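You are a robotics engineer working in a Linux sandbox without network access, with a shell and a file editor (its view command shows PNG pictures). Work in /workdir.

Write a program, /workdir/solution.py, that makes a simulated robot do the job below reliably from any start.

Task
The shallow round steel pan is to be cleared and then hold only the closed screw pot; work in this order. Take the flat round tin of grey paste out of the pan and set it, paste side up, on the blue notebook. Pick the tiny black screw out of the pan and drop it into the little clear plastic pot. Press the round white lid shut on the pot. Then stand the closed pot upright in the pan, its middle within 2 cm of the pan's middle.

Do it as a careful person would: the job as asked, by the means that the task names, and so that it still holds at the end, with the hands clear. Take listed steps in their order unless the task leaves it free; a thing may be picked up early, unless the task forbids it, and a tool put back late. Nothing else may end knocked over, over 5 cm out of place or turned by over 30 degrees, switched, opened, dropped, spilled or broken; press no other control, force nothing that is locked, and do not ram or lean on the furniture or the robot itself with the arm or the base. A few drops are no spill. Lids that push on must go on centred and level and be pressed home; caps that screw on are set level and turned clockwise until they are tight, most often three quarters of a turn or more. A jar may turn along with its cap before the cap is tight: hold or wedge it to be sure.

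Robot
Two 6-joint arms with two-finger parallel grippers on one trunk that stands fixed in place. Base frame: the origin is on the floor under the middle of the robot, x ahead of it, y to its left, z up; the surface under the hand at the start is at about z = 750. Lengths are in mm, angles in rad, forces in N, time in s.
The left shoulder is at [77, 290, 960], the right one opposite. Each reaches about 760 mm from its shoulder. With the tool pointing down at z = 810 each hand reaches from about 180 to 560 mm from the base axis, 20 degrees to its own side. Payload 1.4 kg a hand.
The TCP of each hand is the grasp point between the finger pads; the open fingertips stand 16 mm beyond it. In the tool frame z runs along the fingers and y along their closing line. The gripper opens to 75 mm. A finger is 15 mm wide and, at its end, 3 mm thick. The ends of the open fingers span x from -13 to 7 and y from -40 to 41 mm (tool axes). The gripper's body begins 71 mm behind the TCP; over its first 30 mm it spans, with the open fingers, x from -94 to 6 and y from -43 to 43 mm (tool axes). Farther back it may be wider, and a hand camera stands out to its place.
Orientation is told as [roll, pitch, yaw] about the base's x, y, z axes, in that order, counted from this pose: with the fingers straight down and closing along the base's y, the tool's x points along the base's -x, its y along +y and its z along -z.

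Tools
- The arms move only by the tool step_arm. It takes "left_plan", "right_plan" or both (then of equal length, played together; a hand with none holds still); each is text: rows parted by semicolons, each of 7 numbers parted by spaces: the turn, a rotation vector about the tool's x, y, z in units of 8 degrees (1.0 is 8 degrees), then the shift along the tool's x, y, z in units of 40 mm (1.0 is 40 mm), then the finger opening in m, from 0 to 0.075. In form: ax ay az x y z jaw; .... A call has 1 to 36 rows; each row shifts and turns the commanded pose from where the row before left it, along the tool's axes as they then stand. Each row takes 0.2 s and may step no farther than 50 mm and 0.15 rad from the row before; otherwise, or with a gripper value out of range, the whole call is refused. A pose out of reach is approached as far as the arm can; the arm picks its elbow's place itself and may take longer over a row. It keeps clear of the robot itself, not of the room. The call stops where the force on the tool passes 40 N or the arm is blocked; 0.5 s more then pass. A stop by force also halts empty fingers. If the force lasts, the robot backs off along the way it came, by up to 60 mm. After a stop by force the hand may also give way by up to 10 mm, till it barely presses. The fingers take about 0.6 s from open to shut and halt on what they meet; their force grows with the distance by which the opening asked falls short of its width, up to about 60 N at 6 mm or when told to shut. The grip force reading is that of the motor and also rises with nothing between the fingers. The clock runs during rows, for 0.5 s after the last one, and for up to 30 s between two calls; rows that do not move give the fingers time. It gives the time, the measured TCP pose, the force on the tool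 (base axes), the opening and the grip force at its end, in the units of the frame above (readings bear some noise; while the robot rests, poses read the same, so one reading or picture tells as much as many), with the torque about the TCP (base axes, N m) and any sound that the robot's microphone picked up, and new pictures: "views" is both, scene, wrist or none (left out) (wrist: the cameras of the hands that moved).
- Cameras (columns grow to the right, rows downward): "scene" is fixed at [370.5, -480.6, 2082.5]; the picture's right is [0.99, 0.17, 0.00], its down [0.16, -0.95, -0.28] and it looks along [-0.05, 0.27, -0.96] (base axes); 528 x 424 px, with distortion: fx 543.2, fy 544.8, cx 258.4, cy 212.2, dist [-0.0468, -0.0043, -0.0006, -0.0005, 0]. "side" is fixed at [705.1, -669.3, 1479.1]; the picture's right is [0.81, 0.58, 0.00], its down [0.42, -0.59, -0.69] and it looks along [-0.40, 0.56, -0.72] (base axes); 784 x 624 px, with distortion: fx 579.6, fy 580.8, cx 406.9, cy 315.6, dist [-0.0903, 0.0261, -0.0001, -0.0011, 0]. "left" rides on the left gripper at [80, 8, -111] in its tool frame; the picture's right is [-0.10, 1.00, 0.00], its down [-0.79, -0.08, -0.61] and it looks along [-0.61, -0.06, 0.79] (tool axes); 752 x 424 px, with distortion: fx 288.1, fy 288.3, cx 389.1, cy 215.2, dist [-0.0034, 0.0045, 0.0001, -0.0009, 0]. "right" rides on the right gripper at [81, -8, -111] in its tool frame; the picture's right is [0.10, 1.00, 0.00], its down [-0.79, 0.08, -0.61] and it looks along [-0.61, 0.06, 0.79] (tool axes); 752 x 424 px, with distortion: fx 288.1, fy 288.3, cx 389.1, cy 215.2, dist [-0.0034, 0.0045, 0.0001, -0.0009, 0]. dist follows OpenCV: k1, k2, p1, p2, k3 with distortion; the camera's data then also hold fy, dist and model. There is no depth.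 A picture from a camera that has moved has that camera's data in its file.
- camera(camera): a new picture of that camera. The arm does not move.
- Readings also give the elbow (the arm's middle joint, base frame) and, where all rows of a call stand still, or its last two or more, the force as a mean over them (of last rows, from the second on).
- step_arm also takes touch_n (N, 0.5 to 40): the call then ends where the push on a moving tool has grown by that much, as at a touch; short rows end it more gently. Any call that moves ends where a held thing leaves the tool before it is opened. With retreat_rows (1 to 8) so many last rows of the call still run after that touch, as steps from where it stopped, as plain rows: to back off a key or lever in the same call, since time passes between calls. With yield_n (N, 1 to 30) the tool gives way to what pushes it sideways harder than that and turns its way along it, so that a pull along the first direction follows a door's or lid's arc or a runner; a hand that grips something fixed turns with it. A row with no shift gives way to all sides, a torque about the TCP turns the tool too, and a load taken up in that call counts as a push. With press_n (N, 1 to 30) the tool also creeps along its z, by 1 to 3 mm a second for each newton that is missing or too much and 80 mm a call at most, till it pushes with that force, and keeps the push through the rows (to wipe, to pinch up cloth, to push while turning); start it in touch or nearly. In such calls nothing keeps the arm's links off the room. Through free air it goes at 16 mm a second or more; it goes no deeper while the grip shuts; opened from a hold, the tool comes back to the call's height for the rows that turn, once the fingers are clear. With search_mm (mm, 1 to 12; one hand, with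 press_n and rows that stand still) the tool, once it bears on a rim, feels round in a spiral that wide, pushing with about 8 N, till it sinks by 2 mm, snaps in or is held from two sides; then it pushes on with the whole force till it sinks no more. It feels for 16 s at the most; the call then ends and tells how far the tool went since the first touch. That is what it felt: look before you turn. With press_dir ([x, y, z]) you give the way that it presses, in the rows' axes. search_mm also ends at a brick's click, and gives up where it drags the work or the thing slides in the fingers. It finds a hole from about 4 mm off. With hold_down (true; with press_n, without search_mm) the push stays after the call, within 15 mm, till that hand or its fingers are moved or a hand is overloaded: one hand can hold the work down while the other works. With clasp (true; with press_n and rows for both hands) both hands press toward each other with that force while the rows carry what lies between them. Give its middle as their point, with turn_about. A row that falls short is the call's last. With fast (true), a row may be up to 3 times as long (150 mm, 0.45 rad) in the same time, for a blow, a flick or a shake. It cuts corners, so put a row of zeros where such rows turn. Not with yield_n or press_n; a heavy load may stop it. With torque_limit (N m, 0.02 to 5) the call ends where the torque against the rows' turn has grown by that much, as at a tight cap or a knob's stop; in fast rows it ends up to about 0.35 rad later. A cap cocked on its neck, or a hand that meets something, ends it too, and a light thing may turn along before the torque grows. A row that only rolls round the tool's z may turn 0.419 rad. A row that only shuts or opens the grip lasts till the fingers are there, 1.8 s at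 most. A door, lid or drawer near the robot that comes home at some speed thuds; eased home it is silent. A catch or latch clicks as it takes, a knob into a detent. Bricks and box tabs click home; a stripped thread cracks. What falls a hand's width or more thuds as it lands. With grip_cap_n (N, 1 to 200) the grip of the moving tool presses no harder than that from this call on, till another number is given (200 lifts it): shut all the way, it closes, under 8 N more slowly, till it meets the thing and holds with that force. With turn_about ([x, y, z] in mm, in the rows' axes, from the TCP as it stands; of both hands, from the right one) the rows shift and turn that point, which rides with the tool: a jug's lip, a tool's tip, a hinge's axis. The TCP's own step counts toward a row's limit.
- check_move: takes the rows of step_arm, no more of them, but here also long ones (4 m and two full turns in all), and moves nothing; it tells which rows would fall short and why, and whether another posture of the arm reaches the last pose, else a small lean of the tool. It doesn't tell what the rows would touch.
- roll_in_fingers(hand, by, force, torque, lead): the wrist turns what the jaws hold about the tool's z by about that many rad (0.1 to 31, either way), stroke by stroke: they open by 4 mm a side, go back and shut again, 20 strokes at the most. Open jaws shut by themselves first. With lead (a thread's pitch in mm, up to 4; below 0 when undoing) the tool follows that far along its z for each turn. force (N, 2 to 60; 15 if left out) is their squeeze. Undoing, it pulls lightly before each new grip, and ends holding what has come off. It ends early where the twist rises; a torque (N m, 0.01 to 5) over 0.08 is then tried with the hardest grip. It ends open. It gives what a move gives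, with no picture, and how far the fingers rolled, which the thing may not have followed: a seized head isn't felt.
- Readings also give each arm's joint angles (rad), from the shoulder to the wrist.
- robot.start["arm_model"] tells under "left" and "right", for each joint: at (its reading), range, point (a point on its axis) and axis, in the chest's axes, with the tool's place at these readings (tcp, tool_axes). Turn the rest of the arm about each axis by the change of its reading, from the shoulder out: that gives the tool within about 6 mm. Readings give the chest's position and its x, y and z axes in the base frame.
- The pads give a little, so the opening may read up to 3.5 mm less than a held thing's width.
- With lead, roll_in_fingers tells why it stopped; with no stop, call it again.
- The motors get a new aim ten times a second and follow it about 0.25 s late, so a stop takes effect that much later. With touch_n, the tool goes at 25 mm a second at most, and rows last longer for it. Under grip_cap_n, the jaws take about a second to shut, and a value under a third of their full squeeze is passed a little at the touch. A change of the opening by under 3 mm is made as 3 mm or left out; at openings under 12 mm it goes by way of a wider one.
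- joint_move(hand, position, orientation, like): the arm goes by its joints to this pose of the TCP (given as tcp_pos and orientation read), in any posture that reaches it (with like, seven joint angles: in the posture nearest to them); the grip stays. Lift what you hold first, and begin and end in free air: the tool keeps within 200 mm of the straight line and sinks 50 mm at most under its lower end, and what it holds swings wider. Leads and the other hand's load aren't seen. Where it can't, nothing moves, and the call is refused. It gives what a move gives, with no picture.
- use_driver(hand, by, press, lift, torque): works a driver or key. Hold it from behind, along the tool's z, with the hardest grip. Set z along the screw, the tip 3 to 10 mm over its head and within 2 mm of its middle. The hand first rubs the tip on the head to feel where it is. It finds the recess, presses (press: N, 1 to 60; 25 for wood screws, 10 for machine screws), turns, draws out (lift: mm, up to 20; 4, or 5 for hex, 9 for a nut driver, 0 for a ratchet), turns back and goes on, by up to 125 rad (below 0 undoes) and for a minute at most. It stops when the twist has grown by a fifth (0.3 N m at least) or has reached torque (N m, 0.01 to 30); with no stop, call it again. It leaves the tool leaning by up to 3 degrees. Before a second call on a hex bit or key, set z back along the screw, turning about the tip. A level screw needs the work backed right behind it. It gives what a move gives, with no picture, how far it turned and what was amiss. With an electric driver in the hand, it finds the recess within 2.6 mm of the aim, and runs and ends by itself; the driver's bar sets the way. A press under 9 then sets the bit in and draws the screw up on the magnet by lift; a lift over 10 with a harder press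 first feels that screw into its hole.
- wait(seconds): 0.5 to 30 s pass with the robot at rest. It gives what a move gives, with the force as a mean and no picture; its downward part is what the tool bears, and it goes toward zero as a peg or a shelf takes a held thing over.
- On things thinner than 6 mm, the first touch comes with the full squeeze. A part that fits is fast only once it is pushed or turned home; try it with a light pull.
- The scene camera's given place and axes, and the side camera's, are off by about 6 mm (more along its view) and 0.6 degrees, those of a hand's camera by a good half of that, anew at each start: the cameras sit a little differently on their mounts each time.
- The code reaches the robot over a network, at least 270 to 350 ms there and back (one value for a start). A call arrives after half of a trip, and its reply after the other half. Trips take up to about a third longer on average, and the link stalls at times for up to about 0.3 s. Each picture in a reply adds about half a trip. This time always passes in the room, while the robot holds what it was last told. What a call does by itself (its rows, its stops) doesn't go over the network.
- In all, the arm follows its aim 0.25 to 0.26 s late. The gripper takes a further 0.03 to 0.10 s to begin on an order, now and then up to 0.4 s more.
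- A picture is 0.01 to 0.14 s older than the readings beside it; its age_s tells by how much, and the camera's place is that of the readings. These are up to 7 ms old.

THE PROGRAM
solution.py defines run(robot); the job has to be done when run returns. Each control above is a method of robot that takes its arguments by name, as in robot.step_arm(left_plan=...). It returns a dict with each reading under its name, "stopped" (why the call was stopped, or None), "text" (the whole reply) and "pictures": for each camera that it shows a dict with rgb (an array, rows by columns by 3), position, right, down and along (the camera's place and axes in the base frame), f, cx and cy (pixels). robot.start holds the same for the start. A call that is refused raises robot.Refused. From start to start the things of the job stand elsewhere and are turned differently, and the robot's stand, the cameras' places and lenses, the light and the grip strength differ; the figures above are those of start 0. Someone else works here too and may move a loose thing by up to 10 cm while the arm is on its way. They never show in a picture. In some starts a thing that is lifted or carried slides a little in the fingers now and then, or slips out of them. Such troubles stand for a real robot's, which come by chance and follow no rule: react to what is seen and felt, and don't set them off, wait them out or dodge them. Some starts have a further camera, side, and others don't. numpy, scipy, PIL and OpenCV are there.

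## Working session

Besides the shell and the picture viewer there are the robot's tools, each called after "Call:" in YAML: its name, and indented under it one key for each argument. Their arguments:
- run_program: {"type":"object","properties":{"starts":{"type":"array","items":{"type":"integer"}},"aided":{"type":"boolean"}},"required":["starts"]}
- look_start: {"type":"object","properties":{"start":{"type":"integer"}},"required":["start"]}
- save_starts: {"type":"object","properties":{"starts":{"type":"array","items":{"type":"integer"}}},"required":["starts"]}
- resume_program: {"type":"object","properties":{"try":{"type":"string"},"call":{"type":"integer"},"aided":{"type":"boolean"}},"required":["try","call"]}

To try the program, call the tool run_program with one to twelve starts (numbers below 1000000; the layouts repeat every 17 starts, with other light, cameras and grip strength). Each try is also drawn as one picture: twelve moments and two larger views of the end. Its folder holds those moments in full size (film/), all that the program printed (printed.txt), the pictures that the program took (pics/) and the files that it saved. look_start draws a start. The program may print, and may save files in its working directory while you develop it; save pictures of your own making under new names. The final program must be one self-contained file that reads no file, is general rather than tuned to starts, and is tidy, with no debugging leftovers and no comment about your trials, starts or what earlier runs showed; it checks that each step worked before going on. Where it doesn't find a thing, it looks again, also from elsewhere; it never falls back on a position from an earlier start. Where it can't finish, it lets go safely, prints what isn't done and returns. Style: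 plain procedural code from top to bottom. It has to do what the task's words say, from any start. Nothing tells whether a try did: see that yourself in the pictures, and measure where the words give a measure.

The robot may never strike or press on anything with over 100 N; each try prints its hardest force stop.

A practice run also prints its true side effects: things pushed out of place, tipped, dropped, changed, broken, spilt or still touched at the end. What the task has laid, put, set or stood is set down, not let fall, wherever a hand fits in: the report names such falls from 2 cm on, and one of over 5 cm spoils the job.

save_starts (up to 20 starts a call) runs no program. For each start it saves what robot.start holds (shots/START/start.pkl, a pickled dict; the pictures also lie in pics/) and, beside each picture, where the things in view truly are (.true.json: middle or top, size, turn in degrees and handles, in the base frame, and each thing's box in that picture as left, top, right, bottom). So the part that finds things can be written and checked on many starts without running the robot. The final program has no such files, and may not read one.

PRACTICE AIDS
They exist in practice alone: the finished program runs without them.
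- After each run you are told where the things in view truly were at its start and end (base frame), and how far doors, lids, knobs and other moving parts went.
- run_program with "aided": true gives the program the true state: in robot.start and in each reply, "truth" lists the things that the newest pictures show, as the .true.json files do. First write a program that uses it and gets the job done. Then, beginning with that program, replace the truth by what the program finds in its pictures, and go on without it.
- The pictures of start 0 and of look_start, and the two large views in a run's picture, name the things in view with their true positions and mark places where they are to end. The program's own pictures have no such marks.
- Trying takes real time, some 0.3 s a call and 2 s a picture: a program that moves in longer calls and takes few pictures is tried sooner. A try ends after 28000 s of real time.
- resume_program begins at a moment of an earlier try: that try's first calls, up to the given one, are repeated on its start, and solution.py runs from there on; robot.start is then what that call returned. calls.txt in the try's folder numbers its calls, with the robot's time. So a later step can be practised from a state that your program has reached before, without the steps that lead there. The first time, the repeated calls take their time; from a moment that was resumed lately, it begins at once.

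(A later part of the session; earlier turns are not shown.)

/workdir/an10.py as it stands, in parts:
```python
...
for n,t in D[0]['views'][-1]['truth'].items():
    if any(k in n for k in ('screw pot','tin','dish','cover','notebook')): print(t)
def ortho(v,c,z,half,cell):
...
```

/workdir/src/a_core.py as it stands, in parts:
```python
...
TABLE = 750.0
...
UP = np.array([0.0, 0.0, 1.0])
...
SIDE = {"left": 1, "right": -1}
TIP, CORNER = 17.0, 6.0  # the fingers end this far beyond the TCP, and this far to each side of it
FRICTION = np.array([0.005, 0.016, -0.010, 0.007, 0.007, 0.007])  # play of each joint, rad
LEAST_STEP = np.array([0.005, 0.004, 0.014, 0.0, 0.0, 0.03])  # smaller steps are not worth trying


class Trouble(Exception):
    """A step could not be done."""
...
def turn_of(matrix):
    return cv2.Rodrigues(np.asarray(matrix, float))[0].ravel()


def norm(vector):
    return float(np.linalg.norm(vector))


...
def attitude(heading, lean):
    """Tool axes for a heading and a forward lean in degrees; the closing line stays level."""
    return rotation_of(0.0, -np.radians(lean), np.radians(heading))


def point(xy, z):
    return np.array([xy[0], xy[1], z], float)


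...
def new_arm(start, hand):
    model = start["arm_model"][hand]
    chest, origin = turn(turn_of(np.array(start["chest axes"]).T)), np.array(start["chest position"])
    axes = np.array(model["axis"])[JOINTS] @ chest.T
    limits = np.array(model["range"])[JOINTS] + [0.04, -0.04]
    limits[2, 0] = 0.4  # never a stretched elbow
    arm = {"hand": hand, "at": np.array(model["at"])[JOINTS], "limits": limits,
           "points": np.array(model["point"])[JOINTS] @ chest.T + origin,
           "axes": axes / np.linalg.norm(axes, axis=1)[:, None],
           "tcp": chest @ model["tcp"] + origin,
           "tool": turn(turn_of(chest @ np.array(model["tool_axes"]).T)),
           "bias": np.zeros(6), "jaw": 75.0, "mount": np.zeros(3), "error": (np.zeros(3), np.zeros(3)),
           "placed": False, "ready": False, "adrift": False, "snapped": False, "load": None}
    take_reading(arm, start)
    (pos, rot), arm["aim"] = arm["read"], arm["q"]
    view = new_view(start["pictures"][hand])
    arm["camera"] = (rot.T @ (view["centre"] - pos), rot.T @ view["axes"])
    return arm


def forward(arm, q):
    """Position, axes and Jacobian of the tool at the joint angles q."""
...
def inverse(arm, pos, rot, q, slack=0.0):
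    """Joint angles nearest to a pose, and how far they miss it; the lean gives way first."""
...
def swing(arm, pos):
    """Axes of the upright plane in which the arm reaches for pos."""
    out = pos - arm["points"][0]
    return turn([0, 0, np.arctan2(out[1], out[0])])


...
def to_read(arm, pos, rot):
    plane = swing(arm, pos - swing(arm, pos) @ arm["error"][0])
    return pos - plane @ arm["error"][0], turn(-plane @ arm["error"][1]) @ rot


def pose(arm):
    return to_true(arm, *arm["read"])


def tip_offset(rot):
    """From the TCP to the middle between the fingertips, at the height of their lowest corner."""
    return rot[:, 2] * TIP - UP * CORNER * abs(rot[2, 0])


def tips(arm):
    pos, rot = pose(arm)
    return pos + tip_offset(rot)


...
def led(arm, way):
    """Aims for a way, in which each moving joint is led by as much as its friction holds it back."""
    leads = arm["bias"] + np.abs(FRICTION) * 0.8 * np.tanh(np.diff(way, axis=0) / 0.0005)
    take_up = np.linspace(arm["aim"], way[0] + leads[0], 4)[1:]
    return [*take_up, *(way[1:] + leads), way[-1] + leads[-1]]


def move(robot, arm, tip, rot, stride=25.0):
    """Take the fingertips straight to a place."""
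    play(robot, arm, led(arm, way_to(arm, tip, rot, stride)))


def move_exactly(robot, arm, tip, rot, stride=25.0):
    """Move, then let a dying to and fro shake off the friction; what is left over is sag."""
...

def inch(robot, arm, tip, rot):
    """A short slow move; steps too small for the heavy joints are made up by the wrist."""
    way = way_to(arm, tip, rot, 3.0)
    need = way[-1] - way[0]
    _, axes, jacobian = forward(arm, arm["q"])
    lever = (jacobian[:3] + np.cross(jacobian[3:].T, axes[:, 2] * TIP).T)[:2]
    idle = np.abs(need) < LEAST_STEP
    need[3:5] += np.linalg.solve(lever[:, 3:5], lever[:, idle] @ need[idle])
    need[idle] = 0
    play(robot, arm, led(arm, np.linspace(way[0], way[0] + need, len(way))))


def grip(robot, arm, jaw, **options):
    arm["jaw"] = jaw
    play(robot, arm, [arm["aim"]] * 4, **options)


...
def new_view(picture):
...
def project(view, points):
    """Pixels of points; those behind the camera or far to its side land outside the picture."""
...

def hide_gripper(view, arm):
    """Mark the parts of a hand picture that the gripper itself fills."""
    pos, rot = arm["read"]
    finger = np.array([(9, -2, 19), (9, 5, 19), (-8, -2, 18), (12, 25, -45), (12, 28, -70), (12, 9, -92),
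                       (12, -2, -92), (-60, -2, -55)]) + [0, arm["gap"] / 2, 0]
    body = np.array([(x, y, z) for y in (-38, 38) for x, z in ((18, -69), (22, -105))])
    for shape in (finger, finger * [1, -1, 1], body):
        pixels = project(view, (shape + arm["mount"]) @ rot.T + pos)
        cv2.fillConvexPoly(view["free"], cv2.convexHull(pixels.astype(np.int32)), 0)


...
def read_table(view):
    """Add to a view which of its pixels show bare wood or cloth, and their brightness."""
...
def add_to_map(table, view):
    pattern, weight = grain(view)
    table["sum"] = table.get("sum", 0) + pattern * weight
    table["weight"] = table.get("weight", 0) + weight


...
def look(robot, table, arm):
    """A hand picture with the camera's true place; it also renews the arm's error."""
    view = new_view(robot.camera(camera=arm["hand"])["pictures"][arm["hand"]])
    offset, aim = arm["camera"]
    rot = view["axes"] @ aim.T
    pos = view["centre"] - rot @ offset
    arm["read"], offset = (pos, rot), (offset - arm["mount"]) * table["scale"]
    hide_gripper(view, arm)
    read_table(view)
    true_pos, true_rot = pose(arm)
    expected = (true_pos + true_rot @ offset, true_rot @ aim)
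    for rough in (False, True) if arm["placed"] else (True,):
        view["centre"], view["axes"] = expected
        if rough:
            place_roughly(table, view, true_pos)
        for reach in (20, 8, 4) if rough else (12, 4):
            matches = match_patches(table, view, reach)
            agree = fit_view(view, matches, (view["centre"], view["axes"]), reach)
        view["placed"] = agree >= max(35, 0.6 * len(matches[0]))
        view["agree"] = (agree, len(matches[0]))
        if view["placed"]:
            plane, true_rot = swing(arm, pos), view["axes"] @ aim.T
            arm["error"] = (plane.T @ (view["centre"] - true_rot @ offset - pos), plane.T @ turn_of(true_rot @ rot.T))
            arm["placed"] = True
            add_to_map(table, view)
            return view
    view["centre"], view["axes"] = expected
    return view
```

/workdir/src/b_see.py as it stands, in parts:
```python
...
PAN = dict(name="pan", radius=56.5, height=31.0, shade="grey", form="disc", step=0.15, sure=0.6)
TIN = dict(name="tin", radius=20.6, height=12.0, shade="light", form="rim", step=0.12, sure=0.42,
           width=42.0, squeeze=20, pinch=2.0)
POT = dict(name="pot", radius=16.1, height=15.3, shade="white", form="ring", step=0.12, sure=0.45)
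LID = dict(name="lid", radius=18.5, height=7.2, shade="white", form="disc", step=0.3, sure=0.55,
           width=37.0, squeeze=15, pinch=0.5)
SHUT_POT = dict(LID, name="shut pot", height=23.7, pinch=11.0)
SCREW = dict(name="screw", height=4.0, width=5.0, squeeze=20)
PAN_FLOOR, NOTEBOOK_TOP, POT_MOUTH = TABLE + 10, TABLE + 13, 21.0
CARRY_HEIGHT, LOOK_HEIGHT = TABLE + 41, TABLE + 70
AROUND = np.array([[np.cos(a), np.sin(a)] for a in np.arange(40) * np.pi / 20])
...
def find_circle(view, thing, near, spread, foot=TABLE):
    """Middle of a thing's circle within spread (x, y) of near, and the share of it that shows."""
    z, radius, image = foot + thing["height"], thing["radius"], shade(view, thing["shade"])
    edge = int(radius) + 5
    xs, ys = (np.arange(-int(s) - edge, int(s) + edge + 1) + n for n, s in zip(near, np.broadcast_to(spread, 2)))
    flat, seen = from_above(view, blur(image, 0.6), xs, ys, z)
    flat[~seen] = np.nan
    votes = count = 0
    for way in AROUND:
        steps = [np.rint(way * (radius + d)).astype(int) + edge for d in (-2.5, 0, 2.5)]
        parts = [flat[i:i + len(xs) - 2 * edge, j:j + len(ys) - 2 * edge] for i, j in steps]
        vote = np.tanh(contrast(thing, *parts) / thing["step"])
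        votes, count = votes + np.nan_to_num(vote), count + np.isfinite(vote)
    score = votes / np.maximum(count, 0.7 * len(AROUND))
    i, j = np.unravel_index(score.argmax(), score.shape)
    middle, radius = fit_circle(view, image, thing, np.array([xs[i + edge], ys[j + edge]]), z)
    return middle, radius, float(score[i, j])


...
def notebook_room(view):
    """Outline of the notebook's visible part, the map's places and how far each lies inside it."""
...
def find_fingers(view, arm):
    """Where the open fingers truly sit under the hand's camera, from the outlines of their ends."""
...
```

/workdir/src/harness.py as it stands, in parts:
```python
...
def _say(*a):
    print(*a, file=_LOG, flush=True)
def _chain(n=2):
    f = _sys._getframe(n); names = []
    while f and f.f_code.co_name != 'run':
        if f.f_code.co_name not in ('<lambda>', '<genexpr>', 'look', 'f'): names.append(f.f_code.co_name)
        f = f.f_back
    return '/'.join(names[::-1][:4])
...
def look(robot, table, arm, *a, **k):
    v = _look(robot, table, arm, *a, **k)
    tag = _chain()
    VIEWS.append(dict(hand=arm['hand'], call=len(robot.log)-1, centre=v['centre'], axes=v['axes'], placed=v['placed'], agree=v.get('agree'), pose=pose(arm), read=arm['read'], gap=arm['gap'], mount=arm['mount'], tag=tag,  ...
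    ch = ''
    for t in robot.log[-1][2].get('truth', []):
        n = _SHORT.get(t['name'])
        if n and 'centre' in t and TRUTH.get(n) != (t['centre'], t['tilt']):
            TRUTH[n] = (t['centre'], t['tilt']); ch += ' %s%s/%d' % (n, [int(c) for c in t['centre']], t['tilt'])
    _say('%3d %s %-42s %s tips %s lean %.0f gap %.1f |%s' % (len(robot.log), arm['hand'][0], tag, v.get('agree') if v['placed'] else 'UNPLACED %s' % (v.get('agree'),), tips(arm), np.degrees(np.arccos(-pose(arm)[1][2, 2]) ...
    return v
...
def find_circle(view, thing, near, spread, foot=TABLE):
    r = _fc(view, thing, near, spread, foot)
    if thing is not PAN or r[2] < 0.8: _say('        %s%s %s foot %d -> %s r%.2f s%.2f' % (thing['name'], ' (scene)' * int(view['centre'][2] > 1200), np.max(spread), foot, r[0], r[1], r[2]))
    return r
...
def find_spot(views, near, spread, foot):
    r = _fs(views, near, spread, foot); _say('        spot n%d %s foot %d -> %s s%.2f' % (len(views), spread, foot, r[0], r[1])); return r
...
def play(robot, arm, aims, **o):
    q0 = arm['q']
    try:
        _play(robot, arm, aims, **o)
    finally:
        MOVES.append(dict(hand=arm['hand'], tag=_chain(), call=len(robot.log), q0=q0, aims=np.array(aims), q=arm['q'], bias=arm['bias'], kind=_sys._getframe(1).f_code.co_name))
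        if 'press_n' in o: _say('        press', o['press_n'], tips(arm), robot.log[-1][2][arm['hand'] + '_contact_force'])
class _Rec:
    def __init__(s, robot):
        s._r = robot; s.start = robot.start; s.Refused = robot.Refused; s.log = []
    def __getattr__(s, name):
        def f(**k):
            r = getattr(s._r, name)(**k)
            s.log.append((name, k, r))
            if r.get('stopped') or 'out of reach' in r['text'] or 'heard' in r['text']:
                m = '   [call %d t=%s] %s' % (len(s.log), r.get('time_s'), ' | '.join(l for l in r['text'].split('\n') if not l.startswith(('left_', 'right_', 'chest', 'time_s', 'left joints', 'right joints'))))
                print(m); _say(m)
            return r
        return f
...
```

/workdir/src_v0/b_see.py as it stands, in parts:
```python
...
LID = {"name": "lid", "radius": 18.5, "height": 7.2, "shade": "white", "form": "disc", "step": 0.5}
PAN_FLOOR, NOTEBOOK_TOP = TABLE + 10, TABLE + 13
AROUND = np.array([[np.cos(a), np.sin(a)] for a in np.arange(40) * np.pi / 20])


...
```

```bash
cd /workdir; python3 - <<'EOF'
s=open('src/a_core.py').read()
a=s.index('def inch('); b=s.index('def grip(')
s=s[:a]+'''def inch(robot, arm, tip, rot):
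    """A short slow move with as few of the heavy joints as will do, for they stick the most."""
    (_, axes), jacobian = pose(arm), forward(arm, arm["q"])[2]
    lever = np.vstack([jacobian[:3] + np.cross(jacobian[3:].T, tip_offset(axes)).T, 12 * jacobian[3:]])
    miss = np.r_[tip - tips(arm), 12 * turn_of(rot @ axes.T)]
    for joints in ([3, 4], [1, 3, 4], [0, 1, 3, 4, 5], [0, 1, 2, 3, 4, 5]):
        need = np.zeros(6)
        need[joints] = np.linalg.lstsq(lever[:, joints], miss, rcond=None)[0]
        left = miss - lever @ need
        if abs(left[2]) < 0.9 and norm(left[3:]) < 12 * np.radians(2.0):
            break
    play(robot, arm, led(arm, np.linspace(arm["q"], arm["q"] + need, 4 + int(norm(miss[:3]) / 3))))


'''+s[b:]
s=s.replace('''LEAST_STEP = np.array([0.005, 0.004, 0.014, 0.0, 0.0, 0.03])  # smaller steps are not worth trying
''','')
s=s.replace('"placed": False, "ready": False, "adrift": False,','"placed": False, "ready": False, "parked": False, "adrift": False,')
s=s.replace('''def hide_gripper(view, arm):''','''def hide(view, points):
    cv2.fillConvexPoly(view["free"], cv2.convexHull(project(view, points).astype(np.int32)), 0)


def hide_gripper(view, arm):''')
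s=s.replace('''        pixels = project(view, (shape + arm["mount"]) @ rot.T + pos)
        cv2.fillConvexPoly(view["free"], cv2.convexHull(pixels.astype(np.int32)), 0)
''','''        hide(view, (shape + arm["mount"]) @ rot.T + pos)
''')
open('src/a_core.py','w').write(s)
s=open('src/b_see.py').read()
s=s.replace('''    edge = int(radius) + 5
''','''    edge, band = int(radius) + 6, max(2.5, 1.5 * (view["centre"][2] - z) / view["lens"][0, 0])
''').replace("for d in (-2.5, 0, 2.5)","for d in (-band, 0, band)")
s=s.replace('edge, band = int(radius) + 6, max(2.5, 1.5 * (view["centre"][2] - z) / view["lens"][0, 0])','edge, band = int(radius) + 6, np.clip(1.5 * (view["centre"][2] - z) / view["lens"][0, 0], 2.5, 4.0)')
s=s.replace('''PAN_FLOOR, NOTEBOOK_TOP, POT_MOUTH = TABLE + 10, TABLE + 13, 21.0
''','''PAN_FLOOR, NOTEBOOK_TOP = TABLE + 10, TABLE + 13
POT_FLOOR, POT_SEAT, POT_MOUTH = 3.0, 17.5, 21.0  # over the pot's foot; a loose lid rests at the seat
''')
open('src/b_see.py','w').write(s)
EOF
cat > src/c_job.py <<'EOF'


def overhead(robot):
    return new_view(robot.camera(camera="scene")["pictures"]["scene"])


def apart(one, other):
    return norm(np.subtract(one[:2], other[:2]))


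def depth_inside(outline, xy):
    return cv2.pointPolygonTest(outline, (float(xy[0]), float(xy[1])), True)


def ground(table, xy):
    """Height of what a thing stands on at this place."""
    if apart(xy, table["pan"]) < 50:
        return PAN_FLOOR
    return NOTEBOOK_TOP if depth_inside(table["cover"], xy) > 0 else TABLE


def see_near(table, view, thing, spread=12):
    """Look for a thing close to its last place, and note where it is."""
    place = table[thing["name"]]
    middle, radius, score = find_circle(view, thing, place[:2], spread, place[2])
    found = score > thing["sure"] and abs(radius / thing["radius"] - 1) < 0.06
    if found:
        table[thing["name"]] = point(middle, place[2])
    if found and thing is PAN and score > 0.75 and view["centre"][2] < TABLE + 250:
        table["scales"].append(radius / PAN["radius"])
    return found


def see(table, view, thing, spread=130):
    """Look for a thing near its last place, then all around on whatever it may stand."""
    if spread == 130 and see_near(table, view, thing):
        return True
    near, best = table[thing["name"]][:2], thing["sure"] + 0.05
    areas = [(near, spread, TABLE)]
    if thing is not PAN:
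        areas += [(table["pan"][:2], 30, PAN_FLOOR), (near, spread, NOTEBOOK_TOP)]
    if thing is LID:
        areas += [(table["pot"][:2], 8, table["pot"][2] + POT_SEAT)]
    for centre, reach, foot in areas:
        middle, radius, score = find_circle(view, thing, centre, reach, foot)
        score -= 3 * max(abs(radius / thing["radius"] - 1) - 0.03, 0)
        if score > best and (thing is PAN or reach == 8 or ground(table, middle) == foot):
            table[thing["name"]], best = point(middle, foot), score
    return best > thing["sure"] + 0.05


def see_notebook(table, view):
    """Note the notebook's outline and a place well inside it; one that is still good is kept."""
    outline, places, room = notebook_room(view)
    if room.max() < 45:
        return False
    table["cover"] = outline
    if depth_inside(outline, table["notebook"]) < 45:
        table["notebook"] = point(places[room > room.max() - 3].mean(0), NOTEBOOK_TOP)
    return True


# ---------------------------------------------------------------- choosing how to reach

def bearing(arm, xy):
    out = xy[:2] - arm["points"][0][:2]
    return np.degrees(np.arctan2(out[1], out[0]))


def lean_for(arm, xy, heading=None):
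    """The least forward lean that reaches a place; a well bent elbow is worth some lean."""
    for lean in range(3, 35, 3):
        rot = attitude(bearing(arm, xy) if heading is None else heading, lean)
        tries = [inverse(arm, *to_read(arm, point(xy, z) - tip_offset(rot), rot), arm["at"], 0.06) for z in (755, 815)]
        if all(miss < 0.1 and q[2] > 1.0 - lean / 60 for q, miss in tries):
            return lean
    return 36


def facing(arm, xy, least_lean=0):
    """The hand's attitude over a place: a held thing stays level, an empty hand leans as it needs."""
    load = arm["load"]
    lean = load["lean"] if load and load["thing"] is not SCREW else max(lean_for(arm, xy), least_lean)
    return attitude(bearing(arm, xy), lean)


def room_for_fingers(table, place, heading, jaw):
    """How far the open fingers stay from the pan's wall and from the other things."""
    ends = np.array([(x, side * (jaw / 2 + 3), 0) for x in (-9, 7) for side in (1, -1)])
    ends = (place + ends @ attitude(heading, 0).T)[:, :2]
    out = np.linalg.norm(ends - table["pan"][:2], axis=1)
    room = 46 - out.max() if apart(place, table["pan"]) < 50 else out.min() - 62
    others = [table[name] for name in ("tin", "pot", "lid") if apart(table[name], place) > 10]
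    return min([room] + [np.linalg.norm(ends - other[:2], axis=1).min() - 23 for other in others])


def stance(table, arm, place, least_lean=0):
    """The attitude for picking up at a place: room for the fingers first, then an easy reach."""
    options = []
    for swerve in (0, 15, -15, 30, -30, 50, -50):
        heading = bearing(arm, place) + swerve
        room, lean = room_for_fingers(table, place, heading, arm["jaw"]), lean_for(arm, place, heading)
        options.append((0.2 * lean + 0.03 * abs(swerve) - min(room, 4), heading, max(lean, least_lean)))
        if room >= 4 and swerve == 0:
            break
    return attitude(*min(options)[1:])


# ---------------------------------------------------------------- skills of one hand

def rise(robot, arm, z):
    for _ in range(3):
        low = tips(arm)[2]
        if low < z - 4:
            move(robot, arm, point(tips(arm), z), pose(arm)[1], 6.0 if low < CARRY_HEIGHT else 20.0)


def park(robot, arm):
    if not arm["parked"]:
        rise(robot, arm, TABLE + 100)
        move(robot, arm, [270, SIDE[arm["hand"]] * 430, 955], attitude(0, 0), 35.0)
        arm["parked"] = True


def sweep(robot, table, arm):
    """Hand pictures of the table on the arm's own side, from one place after another."""
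    side = SIDE[arm["hand"]]
    arm["parked"], arm["jaw"] = False, 75.0
    for x, y, z, lean in ((420, 160, 905, -8), (330, 150, 885, -12), (450, 300, 880, 0), (440, 40, 880, 5)):
        move(robot, arm, [x, side * y, z], attitude(-side * 15, lean))
        yield look(robot, table, arm)


def make_ready(robot, table, arm):
    """Map the table in front of a hand, and measure where its fingers sit under its camera."""
    mounts = []
    for view in sweep(robot, table, arm):
        mount, score = find_fingers(view, arm)
        if score > 0.4:
            mounts.append(mount)
        if len(mounts) >= 2 and view["placed"]:
            arm["mount"], arm["ready"] = np.median(mounts, 0), True
            return
    raise Trouble("the %s hand's camera does not find its bearings" % arm["hand"])


def choose_arm(robot, table, arms, *places):
    """The arm that reaches all the places more easily; the other one gets out of the way."""
    arm, other = sorted(arms, key=lambda arm: max(lean_for(arm, xy) for xy in places) + 9 * arm["parked"])
    park(robot, other)
    if not arm["ready"]:
        make_ready(robot, table, arm)
    arm["parked"] = False
    return arm


def travel_height(arm):
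    """Height of the fingertips on the way: what they hold just clears the pan."""
    return CARRY_HEIGHT + arm["load"]["above"] if arm["load"] else LOOK_HEIGHT


def check_load(arm):
    thing = arm["load"] and arm["load"]["thing"]
    if thing and not max(thing["width"] - 6, 1.2) < arm["gap"] < thing["width"] + 3:
        raise Trouble("the %s is not in the fingers" % thing["name"])


def look_past_load(robot, table, arm):
    """A hand picture in which what the hand holds is marked as hiding the table."""
    check_load(arm)
    view, load = look(robot, table, arm), arm["load"]
    if load:
        foot, thing = load_foot(arm), load["thing"]
        rim = foot + np.c_[AROUND, np.zeros(len(AROUND))] * (thing["width"] / 2 + 1)
        view["whole"] = dict(view, free=view["free"].copy())
        hide(view, np.vstack([rim, rim + UP * thing["height"]]))
    return view


def visit(robot, table, arm, xy, rot, z=None):
    """Go over a place and look from there."""
    if apart(xy, tips(arm)) > 15:
        rise(robot, arm, travel_height(arm))
    move_exactly(robot, arm, point(xy, z or travel_height(arm)), rot, 14.0 if arm["load"] else 25.0)
    return look_past_load(robot, table, arm)


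def lookouts(robot, table, arm, place):
    """Hand pictures of a place and its surroundings, each from somewhere else."""
    for ahead, aside in ((0, 0), (30, 0), (15, 70), (15, -70), (-70, 80), (-70, -80), (-130, 0), (90, 0)):
        spot = place + swing(arm, place) @ [ahead, aside, 0]
        reach = arm["load"]["lean"] + 6 if arm["load"] else 33
        if spot[0] > 220 and lean_for(arm, spot) <= reach:
            yield visit(robot, table, arm, spot, facing(arm, spot))


def come_over(robot, table, arm, name, sees, plan):
    """Hover over a thing; follow it if it has been moved. Returns the hand's attitude there."""
    for _ in range(5):
        rot = plan(table[name])
        view = visit(robot, table, arm, table[name], rot)
        if name != "pan":
            see(table, view, PAN)
        if sees(view):
            if apart(table[name], tips(arm)) < 15 and view["placed"]:
                return rot
        elif not (sees(overhead(robot)) or any(sees(other) or sees(overhead(robot))
                                               for other in lookouts(robot, table, arm, table[name]))):
            raise Trouble("the %s is not to be seen" % name)
    raise Trouble("the hand does not get over the " + name)


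def come_over_thing(robot, table, arm, thing, plan=None):
    return come_over(robot, table, arm, thing["name"], lambda view: see(table, view, thing),
                     plan or (lambda place: facing(arm, place)))


def settle(robot, table, arm, aim, rot, within, within_height=2.5):
    """Inch the fingertips to aim() till a picture shows them there."""
    for attempt in range(7):
        inch(robot, arm, aim(), rot)
        view = look_past_load(robot, table, arm)
        miss, patience = tips(arm) - aim(), 1 + 0.15 * attempt
        if norm(miss[:2]) < within * patience and abs(miss[2]) < within_height * patience:
            return view
    raise Trouble("the hand does not come to rest where it should")


def touch_down(robot, table, arm, tip, rot, within, slack):
    """Lower the hand till it rests lightly at the height of tip, or at most slack above it."""
    for beyond in (1.5, 3.0, 4.5, 6.0, 7.5):
        inch(robot, arm, tip - beyond * UP, rot)
        look_past_load(robot, table, arm)
        if apart(tips(arm), tip) > within:
            inch(robot, arm, tip + 2 * UP, rot)
        elif tips(arm)[2] < tip[2] + slack:
            return
    raise Trouble("the hand does not get down where it should")


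def close_on(robot, arm, thing, place):
    """Grip a thing between the fingers, and note how it sits there."""
    rot = pose(arm)[1]
    arm["load"] = {"thing": thing, "from": place, "above": max(tips(arm)[2] - place[2], 0.0),
                   "offset": np.zeros(3), "lean": np.degrees(np.arcsin(abs(rot[2, 0])))}
    grip(robot, arm, 0.0, grip_cap_n=thing["squeeze"])
    check_load(arm)


def load_foot(arm):
    return tips(arm) - pose(arm)[1] @ arm["load"]["offset"]


def tips_for(arm, foot):
    """Where the fingertips are when the held thing has its foot at a place."""
    return foot + pose(arm)[1] @ arm["load"]["offset"]


def take(robot, table, arm, thing, goal):
    """Pick up a round thing by its sides, leaning enough to set it down level at goal."""
    name, least_lean = thing["name"], lean_for(arm, goal)
    arm["jaw"] = thing["width"] + 13
    for _ in range(3):
        rot = come_over_thing(robot, table, arm, thing, lambda place: stance(table, arm, place, least_lean))
        top = table[name] + thing["height"] * UP
        if (see_near(table, visit(robot, table, arm, top, rot, top[2] + 19), thing, 8) and
                see_near(table, settle(robot, table, arm, lambda: point(table[name], top[2] + 5), rot, 2.0, 3.5), thing, 8)):
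            break
    else:
        raise Trouble("the %s does not stay in its place" % name)
    touch_down(robot, table, arm, table[name] + thing["pinch"] * UP, rot, 3.5, 1.5)
    close_on(robot, arm, thing, table[name])
    see_near(table, look(robot, table, arm), thing, 6)
    arm["load"]["offset"] = pose(arm)[1].T @ (tips(arm) - table[name])
    rise(robot, arm, travel_height(arm))
    check_load(arm)


def release(robot, arm):
    load, arm["load"] = arm["load"], None
    grip(robot, arm, load["thing"]["width"] + 12)
    inch(robot, arm, tips(arm) + 12 * UP, pose(arm)[1])
    rise(robot, arm, CARRY_HEIGHT + 10)


def set_down(robot, table, arm, place, rot):
    settle(robot, table, arm, lambda: tips_for(arm, place + 9 * UP), rot, 4.0, 4.5)
    touch_down(robot, table, arm, tips_for(arm, place - UP), rot, 6.0, 2.5)
    table[arm["load"]["thing"]["name"]] = place
    release(robot, arm)


def free_hand(robot, table, arm):
    """After a mishap: put back what is still held, or note where it was lost, and lift the hand."""
    load = arm["load"]
    if load:
        try:
            check_load(arm)
            rot = facing(arm, load["from"])
            visit(robot, table, arm, load["from"], rot)
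            set_down(robot, table, arm, load["from"], rot)
        except Trouble:
            if arm["load"]:
                table[load["thing"]["name"]] = point(tips(arm), ground(table, tips(arm)))
                release(robot, arm)
    if not arm["parked"]:
        rise(robot, arm, LOOK_HEIGHT)


# ---------------------------------------------------------------- the four steps

def move_tin(robot, table, arms):
    arm = choose_arm(robot, table, arms, table["tin"], table["notebook"])
    take(robot, table, arm, TIN, table["notebook"])
    rot = come_over(robot, table, arm, "notebook", lambda view: see_notebook(table, view), lambda place: facing(arm, place))
    set_down(robot, table, arm, table["notebook"], rot)
    view = visit(robot, table, arm, table["tin"], rot)
    if not (see_notebook(table, view) and see_near(table, view, TIN) and depth_inside(table["cover"], table["tin"]) > 22):
        raise Trouble("the tin does not stand on the notebook")


def find_screw(robot, table, arm):
    """Look from several places till two views agree on the screw: in the pan, in the pot or beside them."""
    views = []
    for view in lookouts(robot, table, arm, table["screw"]):
        views.append(view)
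        see(table, view, PAN)
        see_near(table, view, POT)
        areas = [(table["pan"], 43, PAN_FLOOR), (table["pot"], 12, table["pot"][2] + POT_FLOOR)]
        if len(views) > 3:
            areas.append((table["screw"], 80, TABLE))
        for near, spread, foot in areas if len(views) > 1 else []:
            spot, strength = find_spot(views, near[:2], spread, foot)
            if strength > 0.14 and (spread == 12 or ground(table, spot) == foot):
                table["screw"] = point(spot, foot)
                return
    raise Trouble("the screw is not to be seen")


def pot_screw(robot, table, arms):
    arm = choose_arm(robot, table, arms, table["screw"], table["pot"])
    arm["jaw"] = 22.0
    find_screw(robot, table, arm)
    screw = table["screw"]
    if apart(screw, table["pot"]) < 13:
        return
    rot = stance(table, arm, screw)
    visit(robot, table, arm, screw, rot)
    visit(robot, table, arm, screw, rot, screw[2] + 22)
    settle(robot, table, arm, lambda: screw + 7 * UP, rot, 1.5, 3.5)
    touch_down(robot, table, arm, screw, rot, 2.5, 1.3)
    close_on(robot, arm, SCREW, screw)
    rot = come_over_thing(robot, table, arm, POT)
    if not see_near(table, settle(robot, table, arm, lambda: table["pot"] + (POT_MOUTH + 4) * UP, rot, 2.5), POT, 4):
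        raise Trouble("the pot is no longer under the screw")
    table["screw"] = table["pot"]
    release(robot, arm)
    find_screw(robot, table, arm)
    if apart(table["screw"], table["pot"]) >= 13:
        raise Trouble("the screw fell beside the pot")


def lay_lid(robot, table, arm):
    """Set the held lid on the pot's mouth."""
    rot = come_over_thing(robot, table, arm, POT)
    pot = table["pot"]
    settle(robot, table, arm, lambda: tips_for(arm, pot + (POT_MOUTH + 10) * UP), rot, 2.0, 3.5)
    settle(robot, table, arm, lambda: tips_for(arm, pot + (POT_MOUTH + 3) * UP), rot, 0.8, 1.8)
    touch_down(robot, table, arm, tips_for(arm, pot + POT_SEAT * UP), rot, 2.0, 1.8)
    table["lid"] = pot + POT_SEAT * UP
    release(robot, arm)


def press_lid(robot, table, arm):
    """Press on the lid's middle, harder and harder, till it snaps."""
    arm["jaw"] = 16.0
    rot = come_over_thing(robot, table, arm, LID, lambda place: facing(arm, place, 6))
    if table["lid"][2] < TABLE + POT_SEAT:
        raise Trouble("the lid does not lie on the pot")
    see_near(table, visit(robot, table, arm, table["lid"], rot, table["lid"][2] + 25), LID, 4)
    spot = table["lid"] + LID["height"] * UP - (CORNER - 0.5) * point(rot[:, 0], 0)
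    settle(robot, table, arm, lambda: spot + 4 * UP, rot, 1.0, 2.0)
    touch_down(robot, table, arm, spot, rot, 2.0, 2.0)
    for force in (10, 17, 24, 30):
        if force == 10 or not arm["snapped"]:
            play(robot, arm, [arm["aim"]] * 10, press_n=force, press_dir=(arm["read"][1].T @ -UP).tolist())
    table["shut pot"] = table["pot"] = table["lid"] - POT_SEAT * UP
    rise(robot, arm, CARRY_HEIGHT + 10)
    if not arm["snapped"]:
        raise Trouble("the lid does not snap shut")


def shut_pot(robot, table, arms):
    arm = choose_arm(robot, table, arms, table["lid"], table["pot"])
    take(robot, table, arm, LID, table["pot"])
    arm["snapped"] = False
    lay_lid(robot, table, arm)
    press_lid(robot, table, arm)


def stand_pot(robot, table, arms):
    arm = choose_arm(robot, table, arms, table["shut pot"], table["pan"])
    take(robot, table, arm, SHUT_POT, table["pan"])
    rot = come_over_thing(robot, table, arm, PAN)
    set_down(robot, table, arm, point(table["pan"], PAN_FLOOR), rot)
    view = visit(robot, table, arm, table["pan"], rot)
    if not (see(table, view, PAN) and see_near(table, view, SHUT_POT) and apart(table["shut pot"], table["pan"]) < 14):
        raise Trouble("the pot does not stand in the middle of the pan")


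def survey(robot, table, arms):
    """With the arms out of the way, find the things from above; look closer for those that do not show."""
    for arm in arms:
        park(robot, arm)
    scene = table["scene"] = overhead(robot)
    read_table(scene)
    add_to_map(table, scene)
    for name in ("notebook", "pan", "pot", "lid"):
        table[name] = point((450, 60), TABLE)
    missing = [PAN, POT, LID]
    if not see_notebook(table, scene):
        raise Trouble("no notebook")
    missing = [thing for thing in missing if not see(table, scene, thing, (190, 400))]
    for arm in arms if missing else []:
        for view in sweep(robot, table, arm):
            missing = [thing for thing in missing if not see(table, view, thing, (190, 400))]
        park(robot, arm)
    if missing:
        raise Trouble("the %s is not to be seen" % missing[0]["name"])
    table["tin"] = table["screw"] = point(table["pan"], PAN_FLOOR)
    see_near(table, scene, TIN, 30)


def run(robot):
    arms, table = [new_arm(robot.start, hand) for hand in SIDE], {"scales": []}
    steps = [(survey, "finding the things"), (move_tin, "setting the tin on the notebook"),
             (pot_screw, "dropping the screw into the pot"), (shut_pot, "pressing the lid shut"),
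             (stand_pot, "standing the pot in the pan")]
    failures = 0
    while steps and failures < 5:
        try:
            for arm in arms if failures else []:
                free_hand(robot, table, arm)
            steps[0][0](robot, table, arms)
            steps, failures = steps[1:], 0
        except (Trouble, robot.Refused) as trouble:
            print("While %s: %s." % (steps[0][1], trouble))
            failures += 1
    for arm in arms:
        free_hand(robot, table, arm)
        park(robot, arm)
    print("Not done: %s." % ", ".join(words for _, words in steps) if steps else "The job is done.")
EOF
python3 - <<'EOF'
s=open('/workdir/src/a_core.py').read()
s=s.replace('(offset - arm["mount"]) * table["scale"]','(offset - arm["mount"]) * np.median(table["scales"] or [1.0])')
open('/workdir/src/a_core.py','w').write(s)
s=open('/workdir/src/harness.py').read()
s=s.replace("'notebook', 'scale')","'notebook')").replace("f.f_code.co_name not in ('<lambda>', '<genexpr>', 'look', 'f')","f.f_code.co_name not in ('<lambda>', '<genexpr>', 'look', 'f', 'look_past_load', 'come_over_thing')")
s=s.replace("class _Rec:","""_print = print
def print(*a):
    _print(*a); _print('>>>', *a, file=_LOG, flush=True)
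class _Rec:""").replace("print(m); _say(m)","print(m)").replace("    print(*a, file=_LOG, flush=True)\ndef _chain","    _print(*a, file=_LOG, flush=True)\ndef _chain")
open('/workdir/src/harness.py','w').write(s)
EOF
./mk.sh a_core.py b_see.py c_job.py harness.py
```

```text
(no output)
```

Call:
run_program:
  starts: [24,5,20]
  aided: true

```text
start 24: the program ran to its end; ended at 330 s after 129 calls; force stops 0; side effects: none; picture: runs/012_start24/film.png
truly, at the start (base frame, mm): thermal paste tin middle [450.0, 53.0, 766.0], turned 90.0 degrees; notebook middle [333.0, -190.0, 756.0], turned -140.0 degrees; screw pot middle [442.0, 242.0, 761.0], turned -157.0 degrees; parts dish top [450.0, 70.0, 760.0], turned 90.0 degrees; screw pot lid middle [370.0, 190.0, 754.0], turned 90.0 degrees; steel parts dish middle [450.0, 70.0, 766.0], turned 90.0 degrees; paste spreader middle [610.0, -33.0, 754.0], turned 94.0 degrees; laptop charging plug middle [685.0, 289.0, 755.0], turned -180.0 degrees
truly, at the end (base frame, mm): thermal paste tin middle [332.0, -191.0, 769.0], turned 40.0 degrees; notebook middle [333.0, -190.0, 756.0], turned -140.0 degrees; screw pot middle [454.0, 68.0, 771.0], turned 178.0 degrees; parts dish top [450.0, 70.0, 761.0], turned 90.0 degrees; cleaning cloth middle [615.0, -292.0, 751.0], its own corners [[695.0, -331.0, 751.0], [693.0, -331.0, 752.0], [535.0, -327.0, 752.0], [536.0, -328.0, 751.0]], 54% lying open; screw pot lid middle [454.0, 68.0, 781.0], turned 80.0 degrees; steel parts dish middle [450.0, 70.0, 766.0], turned 90.0 degrees
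   [call 100 t=255.0] heard: snap
The job is done.
cpu 18

start 5: the program ran to its end; ended at 663 s after 259 calls; force stops 0; side effects: screw pot tipped; picture: runs/012_start5/film.png
truly, at the start (base frame, mm): thermal paste tin middle [500.0, 53.0, 766.0], turned 90.0 degrees; notebook middle [460.0, -205.0, 756.0], turned 78.0 degrees; screw pot middle [466.0, 297.0, 761.0], turned 84.0 degrees; parts dish top [500.0, 70.0, 760.0], turned 90.0 degrees; screw pot lid middle [420.0, 190.0, 754.0], turned 90.0 degrees; steel parts dish middle [500.0, 70.0, 766.0], turned 90.0 degrees
truly, at the end (base frame, mm): thermal paste tin middle [461.0, -202.0, 769.0], turned 35.0 degrees; notebook middle [460.0, -205.0, 756.0], turned 78.0 degrees; cover screw middle [478.0, 304.0, 756.0], turned -179.0 degrees; screw pot middle [480.0, 304.0, 766.0], turned 126.0 degrees; parts dish top [500.0, 70.0, 761.0], turned 90.0 degrees; screw pot lid middle [482.0, 313.0, 768.0], turned 152.0 degrees
truly, parts that move: test button slides from 0 (shut) to 2 (open) mm: -0 at the start, -0 to -0 on the way, -0 at the end; erase button slides from 0 (shut) to 2 (open) mm: -0 at the start, -0 to -0 on the way, -0 at the end
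   [call 119 t=301.4] heard: snap
While standing the pot in the pan: the shut pot is not to be seen.
While standing the pot in the pan: the shut pot is not to be seen.
While standing the pot in the pan: the shut pot is not to be seen.
While standing the pot in the pan: the shut pot is not to be seen.
While standing the pot in the pan: the shut pot is not to be seen.
Not done: standing the pot in the pan.
cpu 52

start 20: the program ran to its end; ended at 884 s after 361 calls; force stops 0; side effects: none; picture: runs/012_start20/film.png
truly, at the start (base frame, mm): thermal paste tin middle [400.0, 3.0, 766.0], turned 90.0 degrees; notebook middle [337.0, -263.0, 756.0], turned -104.0 degrees; screw pot middle [485.0, 252.0, 761.0], turned 25.0 degrees; parts dish top [400.0, 20.0, 760.0], turned 90.0 degrees; screw pot lid middle [320.0, 140.0, 754.0], turned 90.0 degrees; steel parts dish middle [400.0, 20.0, 766.0], turned 90.0 degrees; laptop charging plug middle [635.0, 239.0, 755.0], turned -180.0 degrees; paste spreader middle [560.0, -83.0, 754.0], turned 94.0 degrees; charger lead middle [621.0, 448.0, 753.0]
truly, at the end (base frame, mm): thermal paste tin middle [300.0, -259.0, 769.0], turned -15.0 degrees; notebook middle [337.0, -263.0, 756.0], turned -104.0 degrees; cover screw middle [480.0, 256.0, 756.0], turned -164.0 degrees; screw pot middle [481.0, 253.0, 761.0], turned 28.0 degrees; parts dish top [400.0, 33.0, 761.0], turned 85.0 degrees; screw pot lid middle [347.0, 153.0, 754.0], turned 93.0 degrees; cleaning cloth middle [565.0, -342.0, 751.0], its own corners [[645.0, -381.0, 751.0], [643.0, -381.0, 752.0], [485.0, -377.0, 752.0], [486.0, -378.0, 751.0]], 54% lying open; test button middle [590.0, 562.0, 785.0], slid to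 -0.0 (shut 0.0, open 2.0); charger lead middle [621.0, 448.0, 753.0]; erase button middle [614.0, 562.0, 785.0], slid to -0.0 (shut 0.0, open 2.0); drive tester middle [575.0, 625.0, 768.0], turned 90.0 degrees; steel parts dish middle [400.0, 33.0, 766.0], turned 85.0 degrees
truly, parts that move: test button slides from 0 (shut) to 2 (open) mm: -0 at the start, -0 to -0 on the way, -0 at the end; erase button slides from 0 (shut) to 2 (open) mm: -0 at the start, -0 to -0 on the way, -0 at the end
   [call 19 t=47.7] stopped in row 9 (right hand): the held thing left the tool; the commanded pose is now the measured one
While setting the tin on the notebook: the right arm stopped: stopped in row 9 (right hand): the held thing left the tool; the commanded pose is now the measured one.
   [call 34 t=85.5] stopped in row 9 (right hand): the held thing left the tool; the commanded pose is now the measured one
While setting the tin on the notebook: the right arm stopped: stopped in row 9 (right hand): the held thing left the tool; the commanded pose is now the measured one.
While setting the tin on the notebook: the hand does not get down where it should.
While pressing the lid shut: the hand does not get down where it should.
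While pressing the lid shut: the hand does not get down where it should.
   [call 221 t=556.1] stopped in row 17 (left hand): the held thing left the tool; the commanded pose is now the measured one
While pressing the lid shut: the hand does not get down where it should.
While pressing the lid shut: the hand does not get down where it should.
   [call 312 t=768.3] stopped in row 12 (left hand): the held thing left the tool; the commanded pose is now the measured one
While pressing the lid shut: the hand does not get down where it should.
Not done: pressing the lid shut, standing the pot in the pan.
cpu 50
```

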